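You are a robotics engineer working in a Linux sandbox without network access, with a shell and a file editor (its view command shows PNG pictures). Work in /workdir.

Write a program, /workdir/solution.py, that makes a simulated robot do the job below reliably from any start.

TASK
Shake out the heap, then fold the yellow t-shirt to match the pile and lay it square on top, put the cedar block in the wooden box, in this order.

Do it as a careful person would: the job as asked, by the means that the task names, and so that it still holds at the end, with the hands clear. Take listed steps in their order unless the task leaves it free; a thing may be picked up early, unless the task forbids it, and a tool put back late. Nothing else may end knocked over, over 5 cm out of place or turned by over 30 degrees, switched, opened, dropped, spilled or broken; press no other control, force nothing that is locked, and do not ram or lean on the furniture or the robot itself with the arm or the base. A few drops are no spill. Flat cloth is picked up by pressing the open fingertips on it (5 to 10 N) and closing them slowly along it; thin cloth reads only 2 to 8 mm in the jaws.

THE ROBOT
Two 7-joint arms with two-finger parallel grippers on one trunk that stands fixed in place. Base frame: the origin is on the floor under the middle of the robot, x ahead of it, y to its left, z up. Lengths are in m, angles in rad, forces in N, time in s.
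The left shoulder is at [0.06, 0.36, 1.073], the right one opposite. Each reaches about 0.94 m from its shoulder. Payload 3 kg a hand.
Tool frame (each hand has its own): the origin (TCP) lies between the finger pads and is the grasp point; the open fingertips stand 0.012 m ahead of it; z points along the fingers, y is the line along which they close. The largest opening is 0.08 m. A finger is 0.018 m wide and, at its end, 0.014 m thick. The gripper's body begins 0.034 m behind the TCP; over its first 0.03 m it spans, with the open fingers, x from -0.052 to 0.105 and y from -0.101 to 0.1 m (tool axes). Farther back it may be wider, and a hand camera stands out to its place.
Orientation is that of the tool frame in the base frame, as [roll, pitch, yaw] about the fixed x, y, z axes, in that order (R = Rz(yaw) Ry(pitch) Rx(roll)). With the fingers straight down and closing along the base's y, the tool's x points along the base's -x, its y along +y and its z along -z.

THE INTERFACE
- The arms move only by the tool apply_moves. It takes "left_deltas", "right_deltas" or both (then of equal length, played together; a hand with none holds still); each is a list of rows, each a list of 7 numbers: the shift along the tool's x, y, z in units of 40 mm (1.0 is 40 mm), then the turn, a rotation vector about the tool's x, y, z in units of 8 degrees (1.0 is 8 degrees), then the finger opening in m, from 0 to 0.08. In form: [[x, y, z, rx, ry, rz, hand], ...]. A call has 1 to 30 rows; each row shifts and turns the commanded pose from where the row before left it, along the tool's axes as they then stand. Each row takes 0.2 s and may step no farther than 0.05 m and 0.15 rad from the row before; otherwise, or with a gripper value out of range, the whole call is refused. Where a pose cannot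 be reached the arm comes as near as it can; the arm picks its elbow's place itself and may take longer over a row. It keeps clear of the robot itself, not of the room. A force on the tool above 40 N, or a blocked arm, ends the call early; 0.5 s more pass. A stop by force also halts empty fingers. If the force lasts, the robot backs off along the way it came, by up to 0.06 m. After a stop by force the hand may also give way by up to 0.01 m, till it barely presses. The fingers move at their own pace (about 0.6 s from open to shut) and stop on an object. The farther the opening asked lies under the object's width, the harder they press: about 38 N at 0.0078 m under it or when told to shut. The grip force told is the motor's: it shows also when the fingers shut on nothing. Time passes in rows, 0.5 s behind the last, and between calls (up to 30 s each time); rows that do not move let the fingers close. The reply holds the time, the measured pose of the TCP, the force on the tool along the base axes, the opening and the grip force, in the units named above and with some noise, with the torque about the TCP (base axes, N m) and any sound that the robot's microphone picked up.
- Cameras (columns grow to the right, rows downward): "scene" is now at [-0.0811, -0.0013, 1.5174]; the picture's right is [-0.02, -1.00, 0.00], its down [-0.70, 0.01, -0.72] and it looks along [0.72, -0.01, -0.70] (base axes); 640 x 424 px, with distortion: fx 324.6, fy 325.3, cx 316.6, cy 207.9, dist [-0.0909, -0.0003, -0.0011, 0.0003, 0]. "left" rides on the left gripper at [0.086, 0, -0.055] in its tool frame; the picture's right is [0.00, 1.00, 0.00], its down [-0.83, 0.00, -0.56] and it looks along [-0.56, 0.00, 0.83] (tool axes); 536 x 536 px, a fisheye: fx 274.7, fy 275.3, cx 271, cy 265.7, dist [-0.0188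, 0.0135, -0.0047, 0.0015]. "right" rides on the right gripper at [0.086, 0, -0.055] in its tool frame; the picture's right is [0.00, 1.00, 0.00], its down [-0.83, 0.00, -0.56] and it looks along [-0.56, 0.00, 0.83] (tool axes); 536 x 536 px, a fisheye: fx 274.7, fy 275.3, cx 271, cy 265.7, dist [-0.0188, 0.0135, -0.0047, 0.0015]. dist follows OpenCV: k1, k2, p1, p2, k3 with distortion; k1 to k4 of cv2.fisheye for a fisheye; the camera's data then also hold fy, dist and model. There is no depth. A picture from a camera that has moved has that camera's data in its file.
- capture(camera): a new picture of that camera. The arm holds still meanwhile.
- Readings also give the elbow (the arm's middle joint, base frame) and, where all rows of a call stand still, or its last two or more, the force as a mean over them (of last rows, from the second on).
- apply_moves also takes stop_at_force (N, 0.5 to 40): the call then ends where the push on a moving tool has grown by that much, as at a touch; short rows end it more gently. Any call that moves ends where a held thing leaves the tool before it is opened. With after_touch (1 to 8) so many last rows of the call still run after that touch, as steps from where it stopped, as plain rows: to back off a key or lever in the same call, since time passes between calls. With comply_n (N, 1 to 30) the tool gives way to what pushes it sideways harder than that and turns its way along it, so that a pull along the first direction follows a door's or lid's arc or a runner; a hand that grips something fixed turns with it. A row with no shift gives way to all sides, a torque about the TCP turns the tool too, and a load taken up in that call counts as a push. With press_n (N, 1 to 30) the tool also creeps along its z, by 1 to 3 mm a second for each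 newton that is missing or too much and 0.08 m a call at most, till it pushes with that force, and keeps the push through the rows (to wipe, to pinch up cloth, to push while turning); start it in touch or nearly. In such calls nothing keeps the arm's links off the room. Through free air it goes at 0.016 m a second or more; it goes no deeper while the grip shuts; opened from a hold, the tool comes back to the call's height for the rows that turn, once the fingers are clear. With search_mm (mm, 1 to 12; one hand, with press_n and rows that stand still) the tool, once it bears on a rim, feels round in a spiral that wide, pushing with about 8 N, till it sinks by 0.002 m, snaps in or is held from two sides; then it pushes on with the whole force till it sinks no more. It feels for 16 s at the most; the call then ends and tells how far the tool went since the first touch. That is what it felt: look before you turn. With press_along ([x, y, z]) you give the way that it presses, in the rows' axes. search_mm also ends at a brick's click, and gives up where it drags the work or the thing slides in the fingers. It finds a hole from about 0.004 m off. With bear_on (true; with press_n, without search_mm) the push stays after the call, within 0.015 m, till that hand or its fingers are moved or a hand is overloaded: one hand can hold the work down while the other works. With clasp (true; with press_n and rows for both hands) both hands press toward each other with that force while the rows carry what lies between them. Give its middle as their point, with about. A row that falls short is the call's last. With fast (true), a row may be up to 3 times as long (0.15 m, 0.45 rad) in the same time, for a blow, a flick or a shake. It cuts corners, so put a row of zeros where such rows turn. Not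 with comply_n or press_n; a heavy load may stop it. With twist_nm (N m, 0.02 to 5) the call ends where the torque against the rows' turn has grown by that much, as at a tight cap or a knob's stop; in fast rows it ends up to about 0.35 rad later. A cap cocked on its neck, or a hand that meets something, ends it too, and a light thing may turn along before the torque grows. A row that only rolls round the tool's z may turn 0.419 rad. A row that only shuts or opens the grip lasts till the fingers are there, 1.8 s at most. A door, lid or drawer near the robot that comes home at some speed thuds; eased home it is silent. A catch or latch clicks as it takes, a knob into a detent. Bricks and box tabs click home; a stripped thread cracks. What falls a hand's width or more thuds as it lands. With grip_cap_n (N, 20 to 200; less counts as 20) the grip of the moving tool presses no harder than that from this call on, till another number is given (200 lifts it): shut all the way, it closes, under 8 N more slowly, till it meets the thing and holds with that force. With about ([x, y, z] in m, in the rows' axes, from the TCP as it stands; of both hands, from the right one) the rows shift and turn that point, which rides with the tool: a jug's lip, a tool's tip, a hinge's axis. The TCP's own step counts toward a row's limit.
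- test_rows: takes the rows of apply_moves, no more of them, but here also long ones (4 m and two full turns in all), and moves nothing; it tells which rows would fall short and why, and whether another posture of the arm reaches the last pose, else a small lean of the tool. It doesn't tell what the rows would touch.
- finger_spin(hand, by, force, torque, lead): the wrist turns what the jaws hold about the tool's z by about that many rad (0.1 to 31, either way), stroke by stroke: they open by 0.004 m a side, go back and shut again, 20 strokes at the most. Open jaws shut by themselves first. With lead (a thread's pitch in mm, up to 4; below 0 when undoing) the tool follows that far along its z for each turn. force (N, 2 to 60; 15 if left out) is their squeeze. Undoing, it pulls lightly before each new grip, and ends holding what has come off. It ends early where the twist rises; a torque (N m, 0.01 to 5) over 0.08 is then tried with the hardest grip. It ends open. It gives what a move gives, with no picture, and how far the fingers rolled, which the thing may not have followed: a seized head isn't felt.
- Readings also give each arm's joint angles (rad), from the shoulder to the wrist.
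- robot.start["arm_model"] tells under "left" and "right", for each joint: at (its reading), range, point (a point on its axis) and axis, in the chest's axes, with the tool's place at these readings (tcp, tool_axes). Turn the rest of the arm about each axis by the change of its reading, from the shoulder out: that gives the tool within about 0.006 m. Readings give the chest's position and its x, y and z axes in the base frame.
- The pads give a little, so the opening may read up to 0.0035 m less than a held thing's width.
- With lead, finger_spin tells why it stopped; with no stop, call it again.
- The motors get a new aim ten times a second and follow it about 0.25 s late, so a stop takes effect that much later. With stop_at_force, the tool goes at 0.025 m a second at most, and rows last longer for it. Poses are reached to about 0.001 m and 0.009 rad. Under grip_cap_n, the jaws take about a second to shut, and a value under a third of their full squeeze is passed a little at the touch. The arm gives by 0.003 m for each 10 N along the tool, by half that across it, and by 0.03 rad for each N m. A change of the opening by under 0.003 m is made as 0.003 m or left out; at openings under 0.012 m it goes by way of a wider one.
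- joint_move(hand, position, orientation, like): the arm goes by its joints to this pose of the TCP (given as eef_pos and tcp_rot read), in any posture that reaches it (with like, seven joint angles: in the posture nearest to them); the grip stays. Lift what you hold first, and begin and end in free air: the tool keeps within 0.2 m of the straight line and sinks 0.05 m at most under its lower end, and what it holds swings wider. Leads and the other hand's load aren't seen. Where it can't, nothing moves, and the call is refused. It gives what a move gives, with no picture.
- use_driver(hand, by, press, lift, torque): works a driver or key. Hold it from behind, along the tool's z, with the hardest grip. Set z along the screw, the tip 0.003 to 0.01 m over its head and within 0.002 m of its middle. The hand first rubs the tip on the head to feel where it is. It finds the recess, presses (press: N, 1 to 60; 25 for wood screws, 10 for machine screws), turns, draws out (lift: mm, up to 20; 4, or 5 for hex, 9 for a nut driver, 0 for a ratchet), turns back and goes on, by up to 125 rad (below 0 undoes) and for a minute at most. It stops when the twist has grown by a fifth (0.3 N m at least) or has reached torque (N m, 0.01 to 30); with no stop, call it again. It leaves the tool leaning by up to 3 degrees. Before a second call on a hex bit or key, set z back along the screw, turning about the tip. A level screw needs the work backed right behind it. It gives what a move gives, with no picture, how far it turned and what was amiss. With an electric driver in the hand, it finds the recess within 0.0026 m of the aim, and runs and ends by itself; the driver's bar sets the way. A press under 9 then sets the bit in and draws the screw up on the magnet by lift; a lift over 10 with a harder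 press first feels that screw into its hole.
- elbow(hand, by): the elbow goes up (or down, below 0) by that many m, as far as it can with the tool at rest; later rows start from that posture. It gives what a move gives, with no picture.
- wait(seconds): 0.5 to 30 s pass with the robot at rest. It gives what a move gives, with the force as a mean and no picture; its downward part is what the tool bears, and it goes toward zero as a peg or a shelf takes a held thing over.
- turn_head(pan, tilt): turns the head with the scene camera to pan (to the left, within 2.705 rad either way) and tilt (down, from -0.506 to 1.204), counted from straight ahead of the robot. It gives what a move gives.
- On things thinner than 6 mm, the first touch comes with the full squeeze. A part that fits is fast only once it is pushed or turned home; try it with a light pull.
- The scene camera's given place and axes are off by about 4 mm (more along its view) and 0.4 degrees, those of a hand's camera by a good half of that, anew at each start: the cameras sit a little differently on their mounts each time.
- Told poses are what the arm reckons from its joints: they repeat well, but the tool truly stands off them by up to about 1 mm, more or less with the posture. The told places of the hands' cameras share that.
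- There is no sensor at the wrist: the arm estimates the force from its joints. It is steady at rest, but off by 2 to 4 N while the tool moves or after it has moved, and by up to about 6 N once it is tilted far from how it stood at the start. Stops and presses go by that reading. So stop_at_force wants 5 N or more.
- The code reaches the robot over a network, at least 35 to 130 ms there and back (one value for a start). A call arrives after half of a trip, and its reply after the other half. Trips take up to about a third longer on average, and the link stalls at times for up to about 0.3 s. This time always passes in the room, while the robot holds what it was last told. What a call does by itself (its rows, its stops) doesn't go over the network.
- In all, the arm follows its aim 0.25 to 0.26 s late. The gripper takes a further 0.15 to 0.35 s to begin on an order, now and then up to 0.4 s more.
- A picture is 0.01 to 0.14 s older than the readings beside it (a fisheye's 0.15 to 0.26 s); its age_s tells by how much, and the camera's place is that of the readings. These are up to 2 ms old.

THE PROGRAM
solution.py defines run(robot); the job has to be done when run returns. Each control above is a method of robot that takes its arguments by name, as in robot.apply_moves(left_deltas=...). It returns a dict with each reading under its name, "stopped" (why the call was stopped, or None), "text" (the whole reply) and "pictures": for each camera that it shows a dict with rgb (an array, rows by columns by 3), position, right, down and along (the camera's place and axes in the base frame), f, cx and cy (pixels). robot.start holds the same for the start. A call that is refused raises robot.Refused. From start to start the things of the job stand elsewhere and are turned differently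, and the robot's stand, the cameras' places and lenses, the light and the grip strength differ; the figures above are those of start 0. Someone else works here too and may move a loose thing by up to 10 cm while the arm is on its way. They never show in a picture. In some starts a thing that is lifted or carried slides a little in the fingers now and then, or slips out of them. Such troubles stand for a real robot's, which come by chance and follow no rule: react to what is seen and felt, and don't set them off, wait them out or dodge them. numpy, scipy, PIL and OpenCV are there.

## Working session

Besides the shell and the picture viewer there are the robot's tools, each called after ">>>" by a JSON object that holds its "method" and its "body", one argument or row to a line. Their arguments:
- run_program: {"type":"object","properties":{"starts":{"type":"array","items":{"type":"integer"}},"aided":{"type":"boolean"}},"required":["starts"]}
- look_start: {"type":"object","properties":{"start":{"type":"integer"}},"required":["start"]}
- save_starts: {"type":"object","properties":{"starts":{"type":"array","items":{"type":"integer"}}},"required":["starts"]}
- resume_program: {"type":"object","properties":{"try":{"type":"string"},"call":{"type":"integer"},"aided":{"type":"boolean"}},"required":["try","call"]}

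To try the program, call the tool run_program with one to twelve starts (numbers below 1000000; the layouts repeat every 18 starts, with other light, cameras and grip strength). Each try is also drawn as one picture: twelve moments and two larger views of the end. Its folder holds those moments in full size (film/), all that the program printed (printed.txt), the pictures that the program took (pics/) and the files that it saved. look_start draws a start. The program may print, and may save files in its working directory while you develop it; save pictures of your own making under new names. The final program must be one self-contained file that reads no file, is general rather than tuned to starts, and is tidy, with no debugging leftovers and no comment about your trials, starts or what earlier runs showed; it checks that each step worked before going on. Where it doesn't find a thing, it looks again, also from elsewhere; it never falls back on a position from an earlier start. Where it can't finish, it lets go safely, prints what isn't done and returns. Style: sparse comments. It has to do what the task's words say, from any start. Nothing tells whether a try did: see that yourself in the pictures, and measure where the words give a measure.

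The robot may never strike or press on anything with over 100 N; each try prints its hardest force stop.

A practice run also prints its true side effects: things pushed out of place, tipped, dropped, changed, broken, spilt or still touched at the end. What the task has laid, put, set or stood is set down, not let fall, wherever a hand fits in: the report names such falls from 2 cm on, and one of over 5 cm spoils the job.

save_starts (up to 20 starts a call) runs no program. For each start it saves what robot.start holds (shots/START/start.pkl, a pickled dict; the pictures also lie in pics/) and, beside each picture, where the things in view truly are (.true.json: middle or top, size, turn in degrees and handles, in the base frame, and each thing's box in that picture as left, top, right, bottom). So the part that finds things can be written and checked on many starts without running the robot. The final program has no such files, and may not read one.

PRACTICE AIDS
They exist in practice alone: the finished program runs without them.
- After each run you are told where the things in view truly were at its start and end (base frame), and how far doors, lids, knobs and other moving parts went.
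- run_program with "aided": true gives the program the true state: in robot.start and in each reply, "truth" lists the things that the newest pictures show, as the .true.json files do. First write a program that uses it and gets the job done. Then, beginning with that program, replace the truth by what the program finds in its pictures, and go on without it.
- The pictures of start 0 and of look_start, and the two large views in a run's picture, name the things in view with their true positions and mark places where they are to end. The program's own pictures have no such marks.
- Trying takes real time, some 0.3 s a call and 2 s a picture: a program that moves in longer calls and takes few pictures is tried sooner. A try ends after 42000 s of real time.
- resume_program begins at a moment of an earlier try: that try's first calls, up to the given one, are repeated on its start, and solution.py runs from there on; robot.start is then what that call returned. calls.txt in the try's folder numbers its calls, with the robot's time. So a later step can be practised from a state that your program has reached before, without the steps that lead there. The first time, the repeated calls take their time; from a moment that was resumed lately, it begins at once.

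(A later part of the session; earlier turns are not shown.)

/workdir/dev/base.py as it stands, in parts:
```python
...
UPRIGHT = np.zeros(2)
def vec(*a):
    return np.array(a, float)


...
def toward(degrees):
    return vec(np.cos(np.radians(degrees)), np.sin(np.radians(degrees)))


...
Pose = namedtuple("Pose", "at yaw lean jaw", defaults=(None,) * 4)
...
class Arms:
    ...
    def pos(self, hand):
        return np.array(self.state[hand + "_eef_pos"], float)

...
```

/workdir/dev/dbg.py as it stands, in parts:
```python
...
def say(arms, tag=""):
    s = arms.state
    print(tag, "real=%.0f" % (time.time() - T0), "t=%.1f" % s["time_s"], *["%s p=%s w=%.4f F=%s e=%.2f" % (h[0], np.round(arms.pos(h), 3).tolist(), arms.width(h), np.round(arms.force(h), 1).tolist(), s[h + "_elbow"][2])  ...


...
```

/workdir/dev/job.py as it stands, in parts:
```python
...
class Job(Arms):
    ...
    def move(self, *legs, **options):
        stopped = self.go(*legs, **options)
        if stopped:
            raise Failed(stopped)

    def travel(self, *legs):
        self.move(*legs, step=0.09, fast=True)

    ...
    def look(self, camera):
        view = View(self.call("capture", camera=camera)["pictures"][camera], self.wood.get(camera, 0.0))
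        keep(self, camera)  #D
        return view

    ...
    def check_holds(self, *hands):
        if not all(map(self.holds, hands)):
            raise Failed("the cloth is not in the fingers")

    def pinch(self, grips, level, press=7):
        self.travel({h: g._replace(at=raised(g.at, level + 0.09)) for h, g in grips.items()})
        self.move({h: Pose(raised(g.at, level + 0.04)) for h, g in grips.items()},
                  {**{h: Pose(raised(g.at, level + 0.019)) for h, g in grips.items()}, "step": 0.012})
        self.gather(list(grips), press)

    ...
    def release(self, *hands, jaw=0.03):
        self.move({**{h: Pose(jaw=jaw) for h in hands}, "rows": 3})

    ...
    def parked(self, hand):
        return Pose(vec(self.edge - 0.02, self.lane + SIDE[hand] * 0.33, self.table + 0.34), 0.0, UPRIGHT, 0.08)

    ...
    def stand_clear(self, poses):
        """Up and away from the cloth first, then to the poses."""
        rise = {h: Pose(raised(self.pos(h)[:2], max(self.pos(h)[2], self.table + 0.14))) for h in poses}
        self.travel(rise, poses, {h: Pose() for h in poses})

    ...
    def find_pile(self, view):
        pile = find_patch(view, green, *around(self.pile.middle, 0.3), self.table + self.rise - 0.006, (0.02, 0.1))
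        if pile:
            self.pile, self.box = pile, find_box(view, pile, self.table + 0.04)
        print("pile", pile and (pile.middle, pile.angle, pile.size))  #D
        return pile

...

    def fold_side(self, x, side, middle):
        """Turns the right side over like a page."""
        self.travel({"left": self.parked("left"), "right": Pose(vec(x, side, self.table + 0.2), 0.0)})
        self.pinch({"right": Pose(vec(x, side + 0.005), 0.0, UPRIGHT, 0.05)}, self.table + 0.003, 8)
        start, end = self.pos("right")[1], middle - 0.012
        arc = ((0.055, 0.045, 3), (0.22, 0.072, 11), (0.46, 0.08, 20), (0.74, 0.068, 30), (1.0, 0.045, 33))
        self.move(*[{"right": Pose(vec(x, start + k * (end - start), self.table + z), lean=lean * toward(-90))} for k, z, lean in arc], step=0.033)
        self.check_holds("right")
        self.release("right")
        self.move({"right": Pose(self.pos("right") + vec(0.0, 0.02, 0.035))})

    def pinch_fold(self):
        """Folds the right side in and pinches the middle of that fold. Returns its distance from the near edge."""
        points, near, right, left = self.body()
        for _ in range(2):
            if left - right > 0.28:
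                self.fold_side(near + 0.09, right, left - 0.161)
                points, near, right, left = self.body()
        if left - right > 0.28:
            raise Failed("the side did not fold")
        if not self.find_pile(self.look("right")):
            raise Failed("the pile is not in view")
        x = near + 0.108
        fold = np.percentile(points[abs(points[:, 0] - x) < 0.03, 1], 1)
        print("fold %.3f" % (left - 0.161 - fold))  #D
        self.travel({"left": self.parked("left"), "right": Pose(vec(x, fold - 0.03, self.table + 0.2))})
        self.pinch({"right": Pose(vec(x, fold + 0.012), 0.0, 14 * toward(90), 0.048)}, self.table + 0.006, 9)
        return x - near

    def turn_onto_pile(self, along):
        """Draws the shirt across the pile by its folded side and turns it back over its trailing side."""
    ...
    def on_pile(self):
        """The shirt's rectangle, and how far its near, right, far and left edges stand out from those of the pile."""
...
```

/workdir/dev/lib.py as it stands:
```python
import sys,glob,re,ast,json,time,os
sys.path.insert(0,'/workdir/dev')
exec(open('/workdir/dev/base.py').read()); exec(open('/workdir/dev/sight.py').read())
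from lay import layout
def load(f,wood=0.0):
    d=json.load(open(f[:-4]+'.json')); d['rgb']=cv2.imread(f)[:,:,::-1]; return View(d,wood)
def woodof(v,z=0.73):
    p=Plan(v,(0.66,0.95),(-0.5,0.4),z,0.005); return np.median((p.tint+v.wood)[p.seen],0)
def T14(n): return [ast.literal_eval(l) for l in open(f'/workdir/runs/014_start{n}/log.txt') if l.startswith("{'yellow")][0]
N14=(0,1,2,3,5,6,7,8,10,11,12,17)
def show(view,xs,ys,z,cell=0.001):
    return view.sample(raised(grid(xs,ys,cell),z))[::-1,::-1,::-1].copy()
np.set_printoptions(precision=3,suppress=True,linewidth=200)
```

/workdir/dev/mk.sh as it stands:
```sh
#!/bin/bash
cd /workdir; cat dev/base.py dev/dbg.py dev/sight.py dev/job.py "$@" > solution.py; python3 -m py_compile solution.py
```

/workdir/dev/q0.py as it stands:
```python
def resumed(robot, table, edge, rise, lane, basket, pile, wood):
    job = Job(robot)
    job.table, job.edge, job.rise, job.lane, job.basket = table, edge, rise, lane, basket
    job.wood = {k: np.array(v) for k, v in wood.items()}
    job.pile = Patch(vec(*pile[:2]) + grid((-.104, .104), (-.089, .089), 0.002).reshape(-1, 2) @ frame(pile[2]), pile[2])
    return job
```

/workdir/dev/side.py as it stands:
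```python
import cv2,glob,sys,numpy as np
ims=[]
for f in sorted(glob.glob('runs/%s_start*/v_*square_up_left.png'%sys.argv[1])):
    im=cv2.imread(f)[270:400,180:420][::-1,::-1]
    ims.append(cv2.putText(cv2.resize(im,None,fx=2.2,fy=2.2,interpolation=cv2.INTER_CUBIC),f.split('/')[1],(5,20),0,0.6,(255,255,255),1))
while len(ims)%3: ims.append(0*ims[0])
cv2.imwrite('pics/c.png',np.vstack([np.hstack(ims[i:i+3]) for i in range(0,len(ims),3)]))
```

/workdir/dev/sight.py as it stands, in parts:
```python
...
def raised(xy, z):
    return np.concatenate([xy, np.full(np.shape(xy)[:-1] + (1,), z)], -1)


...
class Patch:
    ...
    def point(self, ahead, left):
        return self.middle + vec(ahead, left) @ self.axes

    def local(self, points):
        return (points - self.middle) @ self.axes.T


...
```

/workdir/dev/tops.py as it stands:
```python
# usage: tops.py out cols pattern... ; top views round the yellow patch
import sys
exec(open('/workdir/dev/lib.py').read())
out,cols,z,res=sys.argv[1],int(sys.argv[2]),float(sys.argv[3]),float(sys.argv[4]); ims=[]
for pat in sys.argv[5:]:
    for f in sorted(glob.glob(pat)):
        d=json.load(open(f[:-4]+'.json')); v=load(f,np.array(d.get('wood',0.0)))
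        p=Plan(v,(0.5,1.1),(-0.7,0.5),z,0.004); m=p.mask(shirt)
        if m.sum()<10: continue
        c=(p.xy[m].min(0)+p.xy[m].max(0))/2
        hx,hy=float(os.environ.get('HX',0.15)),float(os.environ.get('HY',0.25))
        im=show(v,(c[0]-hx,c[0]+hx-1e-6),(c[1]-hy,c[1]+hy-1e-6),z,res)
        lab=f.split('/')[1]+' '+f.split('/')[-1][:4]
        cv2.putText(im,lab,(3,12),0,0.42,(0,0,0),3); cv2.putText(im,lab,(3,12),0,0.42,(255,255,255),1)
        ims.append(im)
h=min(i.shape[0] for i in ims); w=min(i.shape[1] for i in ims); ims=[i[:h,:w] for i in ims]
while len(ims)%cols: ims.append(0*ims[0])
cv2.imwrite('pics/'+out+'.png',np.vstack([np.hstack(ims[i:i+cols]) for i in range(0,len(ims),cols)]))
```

View /workdir/pics/c.png

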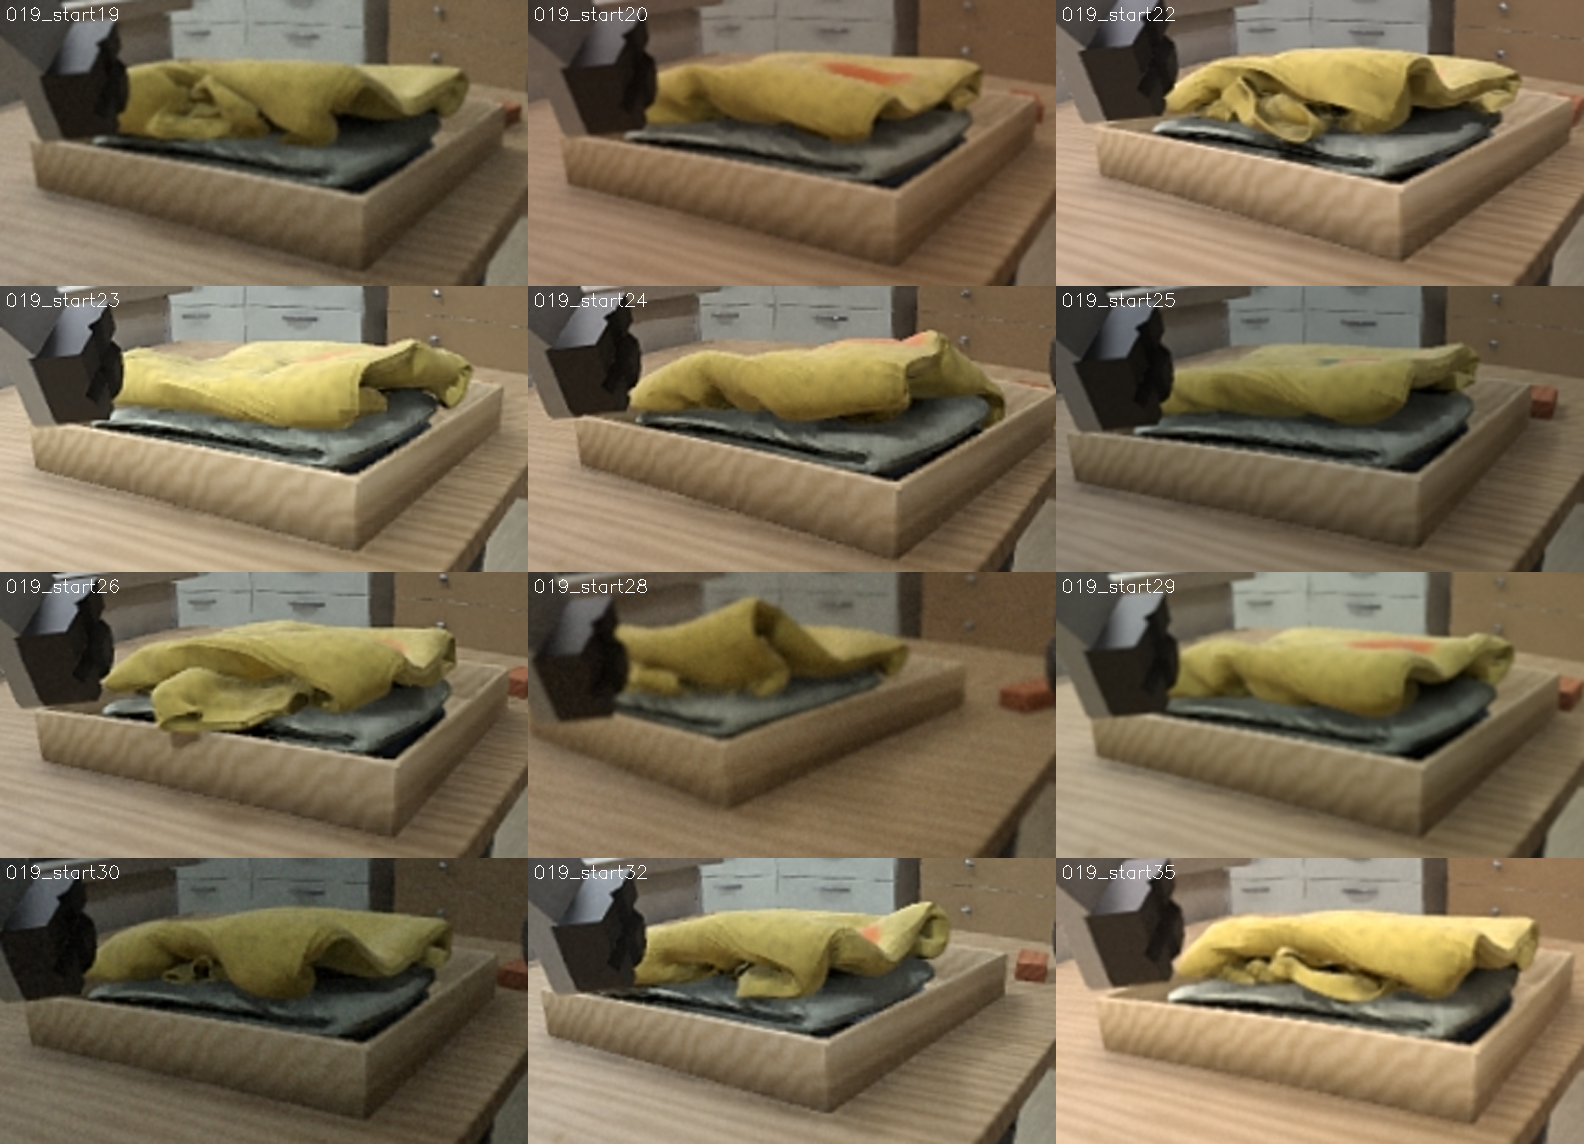

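```bash
cd /workdir; for s in 19 20 22 23 24 25 26 28 29 30 32 35; do echo == $s; grep -E 'on_pile_right|pressed' runs/019_start$s/log.txt | cut -c1-420; done; grep -E 'body_left' runs/019_start2[06]/log.txt | cut -c1-420
```

```text
== 19
  # v_14_on_pile_right t=105.3 {'centre': [0.809, -0.28, 0.791], 'corners': [[0.925, -0.206, 0.805], [0.71, -0.213, 0.816], [0.699, -0.375, 0.798], [0.912, -0.381, 0.783]], 'top_z': 0.826, 'own_corners': [[0.883, -0.274, 0.784], [0.891, -0.322, 0.779], [0.834, -0.248, 0.779], [0.849, -0.206, 0.788]], 'lies_open': 0.3, 'neck': [0.922, -0.285, 0.778]}
== 20
  # v_14_on_pile_right t=104.7 {'centre': [0.764, -0.28, 0.792], 'corners': [[0.86, -0.187, 0.782], [0.668, -0.204, 0.796], [0.66, -0.362, 0.8], [0.87, -0.373, 0.791]], 'top_z': 0.82, 'own_corners': [[0.83, -0.237, 0.795], [0.853, -0.308, 0.78], [0.795, -0.232, 0.778], [0.773, -0.321, 0.785]], 'lies_open': 0.27, 'neck': [0.876, -0.275, 0.778]}
== 22
  # v_20_on_pile_right t=127.7 {'centre': [0.713, -0.276, 0.791], 'corners': [[0.62, -0.21, 0.819], [0.604, -0.362, 0.791], [0.821, -0.376, 0.784], [0.819, -0.199, 0.784]], 'top_z': 0.826, 'own_corners': [[0.793, -0.273, 0.785], [0.799, -0.299, 0.787], [0.738, -0.217, 0.777], [0.727, -0.204, 0.792]], 'lies_open': 0.27, 'neck': [0.828, -0.295, 0.781]}
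== 23
  # v_20_on_pile_right t=134.7 {'centre': [0.75, -0.237, 0.789], 'corners': [[0.858, -0.153, 0.8], [0.658, -0.158, 0.802], [0.642, -0.322, 0.791], [0.848, -0.324, 0.778]], 'top_z': 0.82, 'own_corners': [[0.859, -0.221, 0.778], [0.832, -0.267, 0.778], [0.773, -0.208, 0.778], [0.759, -0.298, 0.786]], 'lies_open': 0.26, 'neck': [0.858, -0.217, 0.792]}
pressed real=5540 t=145.4 l p=[0.568, 0.451, 1.072] w=0.0800 F=[1.2, 1.6, -0.9] e=1.39 r p=[0.751, -0.238, 0.8] w=0.0796 F=[3.4, 0.1, 4.1] e=1.21 stop= stopped in row 2 (right hand): the force on the tool changed by as much as was asked; the commanded pose now lies on the row's line, as far along as the tool got
  # v_22_on_pile_right t=149.1 {'centre': [0.751, -0.234, 0.788], 'corners': [[0.658, -0.155, 0.801], [0.647, -0.315, 0.802], [0.848, -0.323, 0.776], [0.859, -0.148, 0.795]], 'top_z': 0.817, 'own_corners': [[0.86, -0.221, 0.778], [0.833, -0.267, 0.778], [0.773, -0.208, 0.778], [0.762, -0.298, 0.786]], 'lies_open': 0.26, 'neck': [0.86, -0.212, 0.792]}
== 24
  # v_14_on_pile_right t=107.5 {'centre': [0.693, -0.336, 0.788], 'corners': [[0.599, -0.254, 0.806], [0.594, -0.426, 0.76], [0.787, -0.442, 0.758], [0.791, -0.237, 0.785]], 'top_z': 0.826, 'own_corners': [[0.74, -0.294, 0.792], [0.782, -0.432, 0.756], [0.723, -0.376, 0.778], [0.691, -0.366, 0.789]], 'lies_open': 0.29, 'neck': [0.801, -0.313, 0.779]}
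== 25
  # v_16_on_pile_right t=104.0 {'centre': [0.728, -0.284, 0.791], 'corners': [[0.813, -0.18, 0.782], [0.628, -0.215, 0.801], [0.635, -0.373, 0.798], [0.841, -0.363, 0.788]], 'top_z': 0.817, 'own_corners': [[0.785, -0.245, 0.791], [0.828, -0.298, 0.779], [0.749, -0.23, 0.777], [0.742, -0.331, 0.785]], 'lies_open': 0.26, 'neck': [0.836, -0.266, 0.778]}
pressed real=4643 t=115.3 l p=[0.513, 0.4, 1.071] w=0.0798 F=[-1.7, 0.0, -0.1] e=1.39 r p=[0.734, -0.284, 0.801] w=0.0800 F=[-1.6, 0.4, 4.4] e=1.21 stop= stopped in row 2 (right hand): the force on the tool changed by as much as was asked; the commanded pose now lies on the row's line, as far along as the tool got
  # v_18_on_pile_right t=118.9 {'centre': [0.727, -0.281, 0.789], 'corners': [[0.823, -0.183, 0.785], [0.627, -0.211, 0.795], [0.635, -0.37, 0.8], [0.841, -0.358, 0.792]], 'top_z': 0.813, 'own_corners': [[0.784, -0.242, 0.791], [0.828, -0.297, 0.778], [0.75, -0.229, 0.777], [0.742, -0.329, 0.786]], 'lies_open': 0.26, 'neck': [0.834, -0.261, 0.778]}
== 26
  # v_14_on_pile_right t=105.1 {'centre': [0.706, -0.275, 0.791], 'corners': [[0.795, -0.185, 0.787], [0.602, -0.228, 0.803], [0.611, -0.366, 0.782], [0.829, -0.359, 0.788]], 'top_z': 0.82, 'own_corners': [[0.778, -0.266, 0.78], [0.806, -0.289, 0.782], [0.736, -0.204, 0.778], [0.715, -0.157, 0.789]], 'lies_open': 0.27, 'neck': [0.818, -0.28, 0.78]}
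== 28
  # v_14_on_pile_right t=106.0 {'centre': [0.786, -0.378, 0.792], 'corners': [[0.696, -0.305, 0.823], [0.671, -0.473, 0.787], [0.872, -0.494, 0.793], [0.894, -0.298, 0.786]], 'top_z': 0.842, 'own_corners': [[0.871, -0.359, 0.778], [0.869, -0.466, 0.782], [0.815, -0.379, 0.778], [0.821, -0.305, 0.802]], 'lies_open': 0.29, 'neck': [0.897, -0.383, 0.781]}
pressed real=5093 t=116.8 l p=[0.518, 0.3, 1.071] w=0.0800 F=[-0.4, 1.1, 1.5] e=1.39 r p=[0.786, -0.388, 0.799] w=0.0800 F=[-0.8, 0.5, 2.1] e=1.17 stop= stopped in row 2 (right hand): the force on the tool changed by as much as was asked; the commanded pose now lies on the row's line, as far along as the tool got
  # v_16_on_pile_right t=120.4 {'centre': [0.787, -0.37, 0.791], 'corners': [[0.695, -0.294, 0.815], [0.674, -0.462, 0.798], [0.868, -0.49, 0.795], [0.895, -0.289, 0.784]], 'top_z': 0.836, 'own_corners': [[0.873, -0.353, 0.778], [0.868, -0.465, 0.781], [0.815, -0.379, 0.778], [0.822, -0.292, 0.8]], 'lies_open': 0.29, 'neck': [0.898, -0.374, 0.78]}
== 29
  # v_21_on_pile_right t=130.5 {'centre': [0.71, -0.332, 0.791], 'corners': [[0.798, -0.236, 0.78], [0.614, -0.253, 0.804], [0.609, -0.421, 0.798], [0.819, -0.422, 0.795]], 'top_z': 0.817, 'own_corners': [[0.797, -0.311, 0.778], [0.802, -0.368, 0.783], [0.734, -0.295, 0.778], [0.715, -0.373, 0.786]], 'lies_open': 0.27, 'neck': [0.825, -0.324, 0.783]}
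== 30
  # v_14_on_pile_right t=105.8 {'centre': [0.77, -0.169, 0.791], 'corners': [[0.874, -0.084, 0.779], [0.685, -0.088, 0.806], [0.663, -0.261, 0.8], [0.877, -0.263, 0.785]], 'top_z': 0.825, 'own_corners': [[0.845, -0.167, 0.778], [0.844, -0.199, 0.782], [0.782, -0.122, 0.777], [0.767, -0.111, 0.779]], 'lies_open': 0.27, 'neck': [0.885, -0.174, 0.78]}
== 32
  # v_14_on_pile_right t=101.7 {'centre': [0.734, -0.277, 0.791], 'corners': [[0.823, -0.174, 0.785], [0.645, -0.201, 0.802], [0.636, -0.369, 0.793], [0.835, -0.376, 0.781]], 'top_z': 0.825, 'own_corners': [[0.806, -0.231, 0.793], [0.831, -0.345, 0.783], [0.759, -0.252, 0.778], [0.747, -0.295, 0.781]], 'lies_open': 0.28, 'neck': [0.842, -0.274, 0.778]}
== 35
  # v_14_on_pile_right t=107.7 {'centre': [0.687, -0.278, 0.792], 'corners': [[0.784, -0.195, 0.784], [0.582, -0.213, 0.811], [0.592, -0.377, 0.788], [0.809, -0.362, 0.787]], 'top_z': 0.82, 'own_corners': [[0.766, -0.246, 0.778], [0.775, -0.291, 0.783], [0.708, -0.226, 0.778], [0.689, -0.208, 0.796]], 'lies_open': 0.26, 'neck': [0.795, -0.273, 0.78]}
runs/019_start20/log.txt:  # v_11_body_left t=69.2 {'centre': [0.744, 0.062, 0.737], 'corners': [[0.803, 0.258, 0.746], [0.65, 0.229, 0.731], [0.646, -0.103, 0.741], [0.806, -0.122, 0.739]], 'top_z': 0.766, 'own_corners': [[0.794, -0.091, 0.744], [0.801, 0.216, 0.765], [0.775, 0.237, 0.731], [0.737, -0.121, 0.731]], 'lies_open': 0.53, 'neck': [0.862, 0.058, 0.734]}
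runs/019_start20/log.txt:  # v_12_body_left t=85.2 {'centre': [0.746, 0.084, 0.741], 'corners': [[0.792, 0.254, 0.745], [0.647, 0.211, 0.731], [0.642, -0.011, 0.738], [0.876, -0.009, 0.732]], 'top_z': 0.785, 'own_corners': [[0.803, 0.031, 0.741], [0.825, 0.197, 0.762], [0.772, 0.231, 0.731], [0.742, 0.03, 0.752]], 'lies_open': 0.38, 'neck': [0.864, 0.045, 0.733]}
runs/019_start26/log.txt:  # v_11_body_left t=70.5 {'centre': [0.671, 0.066, 0.736], 'corners': [[0.718, 0.277, 0.747], [0.573, 0.232, 0.735], [0.573, -0.099, 0.738], [0.715, -0.166, 0.745]], 'top_z': 0.766, 'own_corners': [[0.722, -0.095, 0.756], [0.728, 0.216, 0.764], [0.713, 0.254, 0.734], [0.715, -0.166, 0.745]], 'lies_open': 0.55, 'neck': [0.789, 0.069, 0.732]}
runs/019_start26/log.txt:  # v_12_body_left t=86.2 {'centre': [0.672, 0.083, 0.741], 'corners': [[0.711, 0.269, 0.743], [0.57, 0.215, 0.736], [0.568, -0.016, 0.74], [0.787, -0.021, 0.74]], 'top_z': 0.79, 'own_corners': [[0.707, 0.019, 0.74], [0.758, 0.195, 0.761], [0.71, 0.246, 0.733], [0.694, -0.032, 0.759]], 'lies_open': 0.4, 'neck': [0.788, 0.055, 0.732]}
```

```bash
cd /workdir; cat dev/q0.py dev/setup.py; python3 dev/setup.py runs/019_start26; cut -c1-110 runs/019_start26/calls.txt | sed -n 30,64p; grep -n '#' runs/019_start26/log.txt | cut -c1-50
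```

```text
def resumed(robot, table, edge, rise, lane, basket, pile, wood):
    job = Job(robot)
    job.table, job.edge, job.rise, job.lane, job.basket = table, edge, rise, lane, basket
    job.wood = {k: np.array(v) for k, v in wood.items()}
    job.pile = Patch(vec(*pile[:2]) + grid((-.104, .104), (-.089, .089), 0.002).reshape(-1, 2) @ frame(pile[2]), pile[2])
    return job
import sys,re,json,glob
d=sys.argv[1]; L=open(d+'/log.txt').read()
t,e,r,w,l,b=map(float,re.search(r'survey ([-\d. ]+)\n',L).group(1).split())
p=re.search(r'pile \(array\(\[(.*?)\]\), np.float64\((.*?)\)',L)
z=float(re.search(r'pinched.*?p=\[.*?, .*?, (.*?)\]',L).group(1))-0.017
wood={c:json.load(open(sorted(glob.glob(d+f'/v_*_{c}.json'))[-1]))['wood'] for c in ('left','right','scene')}
print('SETUP =',dict(table=round(z,4),edge=e,rise=r,lane=l,basket=b,pile=[*map(float,p.group(1).split(',')),float(p.group(2))],wood=wood))
SETUP = {'table': 0.731, 'edge': 0.541, 'rise': 0.049, 'lane': 0.064, 'basket': 0.319, 'pile': [0.703, -0.277, 4.0], 'wood': {'left': [-0.10517127811908722, -0.19735610485076904], 'right': [-0.12116774916648865, -0.20542649924755096], 'scene': [-0.1477302759885788, -0.19860735535621643]}}
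30 56.2 s apply_moves
31 61.9 s apply_moves
32 62.0 s capture
33 65.4 s apply_moves
34 66.6 s apply_moves
35 67.8 s apply_moves
36 70.5 s apply_moves
37 70.6 s capture
38 72.2 s apply_moves
39 74.0 s apply_moves
40 75.4 s apply_moves
41 79.4 s apply_moves
42 81.8 s apply_moves
43 83.0 s apply_moves
44 84.0 s apply_moves
45 86.2 s apply_moves
46 86.3 s capture
47 86.5 s capture
48 89.0 s apply_moves
49 90.6 s apply_moves
50 92.1 s apply_moves
51 94.7 s apply_moves
52 98.1 s apply_moves
53 101.3 s apply_moves
54 102.5 s apply_moves
55 103.5 s apply_moves
56 105.1 s apply_moves
57 105.2 s capture
58 108.4 s apply_moves
59 108.5 s capture
60 110.9 s apply_moves
61 112.3 s apply_moves
62 112.4 s capture
63 114.2 s apply_moves
64 114.3 s capture
1:  # v_01_survey_scene t=2.6 {'centre': [0.699, 0
2:  # v_02_survey_left t=2.6 {'centre': [0.699, 0.
3:  # v_03_survey_right t=2.6 {'centre': [0.699, 0
7:  # v_04_pick_up_left t=7.6 {'centre': [0.699, 0
11:  # v_05_hang_scene t=24.5 {'centre': [0.625, 0
12:  # v_06_hang_right t=24.5 {'centre': [0.625, 0
16:  # v_07_stretch_out_scene t=35.7 {'centre': [0
18:  # v_08_pinch_hem_left t=45.1 {'centre': [0.75
21:  # v_09_fold_in_half_scene t=54.3 {'centre': [
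23:  # v_10_fold_in_half_scene t=61.9 {'centre': [
24:  # v_11_body_left t=70.5 {'centre': [0.671, 0.
27:  # v_12_body_left t=86.2 {'centre': [0.672, 0.
29:  # v_13_pinch_fold_right t=86.2 {'centre': [0.
33:  # v_14_on_pile_right t=105.1 {'centre': [0.70
35:  # v_15_square_up_left t=108.4 {'centre': [0.7
36:  # v_16_find_block_right t=112.3 {'centre': [0
38:  # v_17_find_block_right t=114.2 {'centre': [0
42:  # v_18_find_block_right t=131.8 {'centre': [0
```

```bash
cd /workdir
cp dev/job.py dev/job_019.py
python3 - <<'E'
s=open('dev/job.py').read()
old=s[s.index("    def fold_side("):s.index("    def pinch_fold(")]
new='''    def fold_side(self, x, side, middle):
        """Turns the right side over like a page, led by its sleeve."""
        wall = self.box.point(self.box.local(vec(x, side))[0], self.box.size[1] / 2)[1]
        start = max(side - 0.022, wall + 0.05)
        self.travel({"left": self.parked("left"), "right": Pose(vec(x, start, self.table + 0.2), 0.0)})
        self.pinch({"right": Pose(vec(x, start), 0.0, UPRIGHT, 0.04)}, self.table + 0.002, 8)
        end = 2 * middle - start - 0.17
        radius = (end - start) / 2
        arc = ((0.055, 0.35, 3), (0.22, 0.7, 11), (0.46, 0.8, 20), (0.74, 0.62, 30), (1.0, 0.25, 33))
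        self.move(*[{"right": Pose(vec(x, start + k * (end - start), self.table + 0.02 + z * radius), lean=lean * toward(-90))}
                    for k, z, lean in arc], step=0.035)
        self.check_holds("right")
        self.release("right")
        self.move({"right": Pose(self.pos("right") + vec(0.0, 0.02, 0.035))})

'''
s=s.replace(old,new)
open('dev/job.py','w').write(s)
E
python3 dev/setup.py runs/019_start26 > dev/s26.py
cat > dev/q1.py <<'E'


def side_view(job):
    job.stand_clear({"left": Pose(vec(job.edge - 0.02, job.pile.middle[1] + 0.26, job.table + 0.13), -60.0, 25 * toward(-60), 0.08), "right": job.parked("right")._replace(at=vec(0.6, job.pile.middle[1] - 0.15, 1.1))})
    def square_up(): return job.look("left")
    square_up()
    job.stand_clear({"left": job.parked("left")})


def pats(job, patch):
    top = job.table + job.rise
    spots = [(a, l) for a in (-0.085, -0.045, 0.0, 0.045, 0.085) for l in (-0.028, 0.028)]
    job.move({"right": Pose(raised(patch.point(*spots[0]), top + 0.08), patch.angle, UPRIGHT, 0.08)}, step=0.07, fast=True)
    legs = []
    for spot in spots:
        high, low = ({"right": Pose(raised(patch.point(*spot), top + z)), "step": s} for z, s in ((0.065, 0.06), (0.022, 0.025)))
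        legs += [high, low, low, high]
    for k in range(0, len(legs), 20):
        job.move(*legs[k:k + 19], fast=True)
        say(job, "pat")
        job.move(legs[k + 19])


def run(robot):
    job = resumed(robot, **SETUP)
    job.find_pile(job.look("right"))
    job.turn_onto_pile(job.pinch_fold())
    patch, edges = job.on_pile()
    side_view(job)
    pats(job, patch)
    job.on_pile()
    side_view(job)
E
dev/mk.sh dev/q0.py dev/s26.py dev/q1.py; grep -n "fold_side" -A3 dev/job.py | head; cat dev/mock4.py | head -50
```

```text
330:    def fold_side(self, x, side, middle):
331-        """Turns the right side over like a page, led by its sleeve."""
332-        wall = self.box.point(self.box.local(vec(x, side))[0], self.box.size[1] / 2)[1]
333-        start = max(side - 0.022, wall + 0.05)
--
350:                self.fold_side(near + 0.09, right, left - 0.161)
351-                points, near, right, left = self.body()
352-        if left - right > 0.28:
353-            raise Failed("the side did not fold")
"""Kinematic + clearance check of the whole job with faked perception. usage: mock4.py start..."""
import sys; sys.path.insert(0,'/workdir/dev')
from mock import *
import cv2, ast, inspect
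from lay import layout
S=load(); vec=S.vec
def pic(f):
    d=json.load(open(f[:-4]+'.json')); d['rgb']=cv2.imread(f)[:,:,::-1].copy(); return d
def rect(x0,x1,y0,y1): return S.grid((x0,x1),(y0,y1),0.002).reshape(-1,2)
body=np.array([(x,y,-0.034) for x in (-.052,-.025,0,.025,.052,.08,.105) for y in np.linspace(-.1,.1,9) if x<.06 or abs(y)<.06]+[(x,y,0.012) for x in (-.009,.009) for y in (-.03,.03)])
for n in map(int,sys.argv[1:]):
    d=f'/tmp/mock/000_start{n}'; os.makedirs(d,exist_ok=True); os.chdir(d); open('log.txt','w').close()
    e,yc=layout(n); r=Robot(n,lambda r:[]); D=f'/workdir/runs/014_start{n}/'
    T=[ast.literal_eval(l) for l in open(D+'log.txt') if l.startswith("{'yellow")][0]
    r.capture=lambda camera:dict(pictures={camera:pic(D+f'v_0over_{camera}.png')},stopped=None,time_s=r.t)
    J=S.Job(r); print('start',n); J.survey(); view=J.view; placed=[0]
    P=S.Plan(view,(e,e+.6),(0,.9),0.815); bk=P.xy[P.mask(S.pink)]; P2=S.Plan(view,(e,e+.6),(0,.9),0.73); bk0=P2.xy[P2.mask(S.pink)]
    bk=bk0[::7]-vec(0,.02)
    from scipy.spatial import cKDTree
    tree=cKDTree(bk); old=r.apply_moves
    def apply(**k):
        hits={}
        for h in H:
            p,R=r.p[h].copy(),r.R[h].copy()
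            for row in k.get(h+'_deltas') or []:
                row=np.array(row); p=p+R@row[:3]*.04; R=R@Rot.from_rotvec(np.radians(row[3:6]*8)).as_matrix()
                q=p+body@R.T
                for name,inside,top in (('basket',tree.query(q[:,:2])[0]<0.006,0.815),('pile',(abs(J.pile.local(q[:,:2]))<J.pile.size/2).all(1),0.777+.025*placed[0]),
                        ('rim',abs(abs(J.box.local(q[:,:2])).max(1)-.136)<.012,.77),('table',q[:,0]>e,.728)):
                    if inside.any() and q[inside,2].min()<top+.002*(name!='table'): hits[h,name]=round(min(hits.get((h,name),9),q[inside,2].min()-top),3)
        if hits and inspect.stack()[3].function!='touch' or any(k[1]!='table' for k in hits): print('  HIT',[f.function for f in inspect.stack()[3:6]],hits)
        if 'stop_at_force' in k or 'press_n' in k:
            out=old(**k)
            for h in H:
                if r.p[h][2]<.745: r.p[h][2]=.746
            return r.reply()
        return old(**k)
    r.apply_moves=apply
    L=J.lane; flap=[]
    S.hanging_body=lambda views,top,floor: top+vec(-0.0,-0.05,-0.46)+np.random.rand(500,3)*vec(.03,.03,.1)
    S.curtain=lambda v,top,a=0:(0.29,0.3,0.003 if n%2 or inspect.stack()[1].function!='hang' else 0)
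    def outline(view,height=0.006):
        f=inspect.stack()[1].function
        if f=='pinch_hem': return rect(e+.055,e+.25,L-.157,L+.157)
        if not flap: flap.append(1); J.x0=r.last-.168; return np.vstack([rect(J.x0,J.x0+.22,L-.165,L+.165),rect(J.x0+.06,J.x0+.15,L-.204,L+.204)])
        return rect(J.x0,J.x0+.22,L-.07,L+.204)
    J.outline=outline
    fc=J.cuff_in(view); J.cuff_in=lambda v:fc
    hy=J.pick_up(-.08)
    if os.environ.get('SWAP'): hy=J.change_hands(hy[0])
```

```bash
cd /workdir; sed -i 's/end = 2 \* middle - start - 0.17$/end = 2 * middle - start - 0.175/' dev/job.py; dev/mk.sh dev/q0.py dev/s26.py dev/q1.py
```

```text
(no output)
```

>>> {"method": "resume_program", "body": {
  "try": "019_start26",
  "call": 36,
  "aided": true
}}

```text
start 26: the program ran to its end; ended at 137 s after 36 calls; force stops 0; side effects: none; picture: runs/020_start26/film.png
truly, at the start (base frame, m): yellow t-shirt middle [0.699, 0.177, 0.762], its own corners (two of the hem, then the upper outer ends) [[0.695, 0.256, 0.731], [0.704, 0.184, 0.731], [0.601, 0.128, 0.731], [0.776, 0.232, 0.731]], the middle of its top edge [0.677, 0.093, 0.735], 20% lying open; cedar block middle [0.596, -0.544, 0.74], turned -96.0 degrees; wooden box top [0.722, -0.309, 0.735], turned -87.0 degrees; folded green t-shirt middle [0.713, -0.276, 0.766], turned -86.0 degrees; folded blue t-shirt middle [0.727, -0.281, 0.745], turned -88.0 degrees; wooden box middle [0.722, -0.309, 0.75], turned -87.0 degrees
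truly, at the end (base frame, m): yellow t-shirt middle [0.705, -0.268, 0.787], its own corners (two of the hem, then the upper outer ends) [[0.787, -0.226, 0.785], [0.801, -0.29, 0.78], [0.734, -0.214, 0.777], [0.714, -0.174, 0.773]], the middle of its top edge [0.82, -0.275, 0.778], 29% lying open; cedar block middle [0.596, -0.544, 0.74], turned -96.0 degrees; folded green t-shirt middle [0.713, -0.276, 0.766], turned -86.0 degrees; wooden box middle [0.722, -0.309, 0.75], turned -87.0 degrees; folded blue t-shirt middle [0.727, -0.281, 0.745], turned -88.0 degrees; pink basket middle [0.761, 0.472, 0.772], turned 13.0 degrees
```

```bash
cd /workdir; cut -c1-400 runs/020_start26/log.txt; cat > dev/exp.sh <<'E'
#!/bin/bash
# montage of an experiment: flaps, finals, sides
cd /workdir; r=$1
HX=0.15 HY=0.22 python3 dev/tops.py e1 4 0.738 0.0011 "runs/${r}_start*/v_*body_left.png"
HX=0.15 HY=0.22 python3 dev/tops.py e2 4 0.79 0.0011 "runs/${r}_start*/v_*on_pile_right.png"
python3 dev/side.py $r
python3 - <<'F'
import cv2,numpy as np
ims=[cv2.imread('pics/%s.png'%n) for n in ('e1','e2','c')]
W=max(i.shape[1] for i in ims)
cv2.imwrite('pics/e.png',np.vstack([np.pad(i,((0,0),(0,W-i.shape[1]),(0,0))) for i in ims]))
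F
E
chmod +x dev/exp.sh; dev/exp.sh 020
```

```text
  # v_01_run_right t=70.5 {'centre': [0.671, 0.066, 0.736], 'corners': [[0.718, 0.277, 0.747], [0.573, 0.232, 0.735], [0.573, -0.099, 0.738], [0.715, -0.166, 0.745]], 'top_z': 0.766, 'own_corners': [[0.722, -0.095, 0.756], [0.728, 0.216, 0.764], [0.713, 0.254, 0.734], [0.715, -0.166, 0.745]], 'lies_open': 0.55, 'neck': [0.789, 0.069, 0.732]}
pile (array([ 0.702, -0.276]), np.float64(4.0), array([0.204, 0.174]))
  # v_02_body_left t=72.9 {'centre': [0.671, 0.066, 0.736], 'corners': [[0.718, 0.277, 0.747], [0.573, 0.232, 0.735], [0.573, -0.099, 0.738], [0.715, -0.166, 0.745]], 'top_z': 0.766, 'own_corners': [[0.722, -0.095, 0.756], [0.728, 0.216, 0.764], [0.713, 0.254, 0.734], [0.715, -0.166, 0.745]], 'lies_open': 0.55, 'neck': [0.789, 0.069, 0.732]}
body near 0.571 len 0.218 width 0.324 left 0.228 out -0.412 0.054
pinched real=1306 t=84.0 l p=[0.521, 0.391, 1.07] w=0.0801 F=[0.0, -0.6, -0.5] e=1.39 r p=[0.662, -0.117, 0.746] w=0.0039 F=[0.0, 1.3, 8.2] e=1.22 stop= None
  # v_03_body_left t=91.2 {'centre': [0.673, 0.087, 0.741], 'corners': [[0.71, 0.271, 0.741], [0.57, 0.217, 0.735], [0.568, -0.015, 0.74], [0.787, -0.021, 0.736]], 'top_z': 0.781, 'own_corners': [[0.753, 0.025, 0.747], [0.757, 0.198, 0.761], [0.71, 0.247, 0.733], [0.698, 0.024, 0.781]], 'lies_open': 0.39, 'neck': [0.789, 0.058, 0.732]}
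body near 0.571 len 0.222 width 0.232 left 0.216 out -0.236 0.060
  # v_04_pinch_fold_right t=91.2 {'centre': [0.673, 0.087, 0.741], 'corners': [[0.71, 0.271, 0.741], [0.57, 0.217, 0.735], [0.568, -0.015, 0.74], [0.787, -0.021, 0.736]], 'top_z': 0.781, 'own_corners': [[0.753, 0.025, 0.747], [0.757, 0.198, 0.761], [0.71, 0.247, 0.733], [0.698, 0.024, 0.781]], 'lies_open': 0.39, 'neck': [0.789, 0.058, 0.732]}
pile (array([ 0.703, -0.276]), np.float64(4.5), array([0.204, 0.174]))
fold 0.073
pinched real=1484 t=98.4 l p=[0.52, 0.396, 1.071] w=0.0801 F=[0.5, -1.1, -0.4] e=1.40 r p=[0.68, -0.004, 0.752] w=0.0066 F=[1.0, -0.3, 7.2] e=1.18 stop= None
  # v_05_on_pile_right t=109.8 {'centre': [0.705, -0.269, 0.791], 'corners': [[0.799, -0.177, 0.794], [0.603, -0.19, 0.808], [0.608, -0.361, 0.782], [0.823, -0.361, 0.783]], 'top_z': 0.827, 'own_corners': [[0.784, -0.224, 0.787], [0.801, -0.29, 0.78], [0.734, -0.214, 0.777], [0.714, -0.178, 0.79]], 'lies_open': 0.27, 'neck': [0.818, -0.272, 0.778]}
placed [-0.002 -0.004 -0.005  0.005] [0.205 0.182] -0.5
  # v_06_square_up_left t=113.2 {'centre': [0.705, -0.269, 0.791], 'corners': [[0.799, -0.177, 0.794], [0.603, -0.19, 0.808], [0.608, -0.361, 0.782], [0.823, -0.361, 0.783]], 'top_z': 0.827, 'own_corners': [[0.784, -0.224, 0.787], [0.801, -0.29, 0.78], [0.734, -0.214, 0.777], [0.714, -0.178, 0.79]], 'lies_open': 0.27, 'neck': [0.818, -0.272, 0.778]}
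pat real=1850 t=122.8 l p=[0.522, 0.394, 1.07] w=0.0801 F=[-0.1, -0.2, -0.1] e=1.40 r p=[0.707, -0.3, 0.801] w=0.0801 F=[0.3, -1.3, 2.4] e=1.24 stop= None
pat real=1976 t=129.6 l p=[0.522, 0.394, 1.07] w=0.0801 F=[-0.5, -1.1, 0.3] e=1.40 r p=[0.788, -0.238, 0.802] w=0.0801 F=[0.3, -1.8, 1.5] e=1.17 stop= None
  # v_07_on_pile_right t=132.2 {'centre': [0.705, -0.268, 0.787], 'corners': [[0.795, -0.172, 0.781], [0.598, -0.186, 0.791], [0.611, -0.365, 0.795], [0.822, -0.363, 0.784]], 'top_z': 0.81, 'own_corners': [[0.787, -0.226, 0.785], [0.801, -0.29, 0.78], [0.734, -0.214, 0.777], [0.714, -0.174, 0.773]], 'lies_open': 0.29, 'neck': [0.82, -0.275, 0.778]}
placed [ 0.002 -0.002 -0.005  0.008] [0.21  0.186] -1.5
  # v_08_square_up_left t=134.9 {'centre': [0.705, -0.268, 0.787], 'corners': [[0.795, -0.172, 0.781], [0.598, -0.186, 0.791], [0.611, -0.365, 0.795], [0.822, -0.363, 0.784]], 'top_z': 0.81, 'own_corners': [[0.787, -0.226, 0.785], [0.801, -0.29, 0.78], [0.734, -0.214, 0.777], [0.714, -0.174, 0.773]], 'lies_open': 0.29, 'neck': [0.82, -0.275, 0.778]}
```

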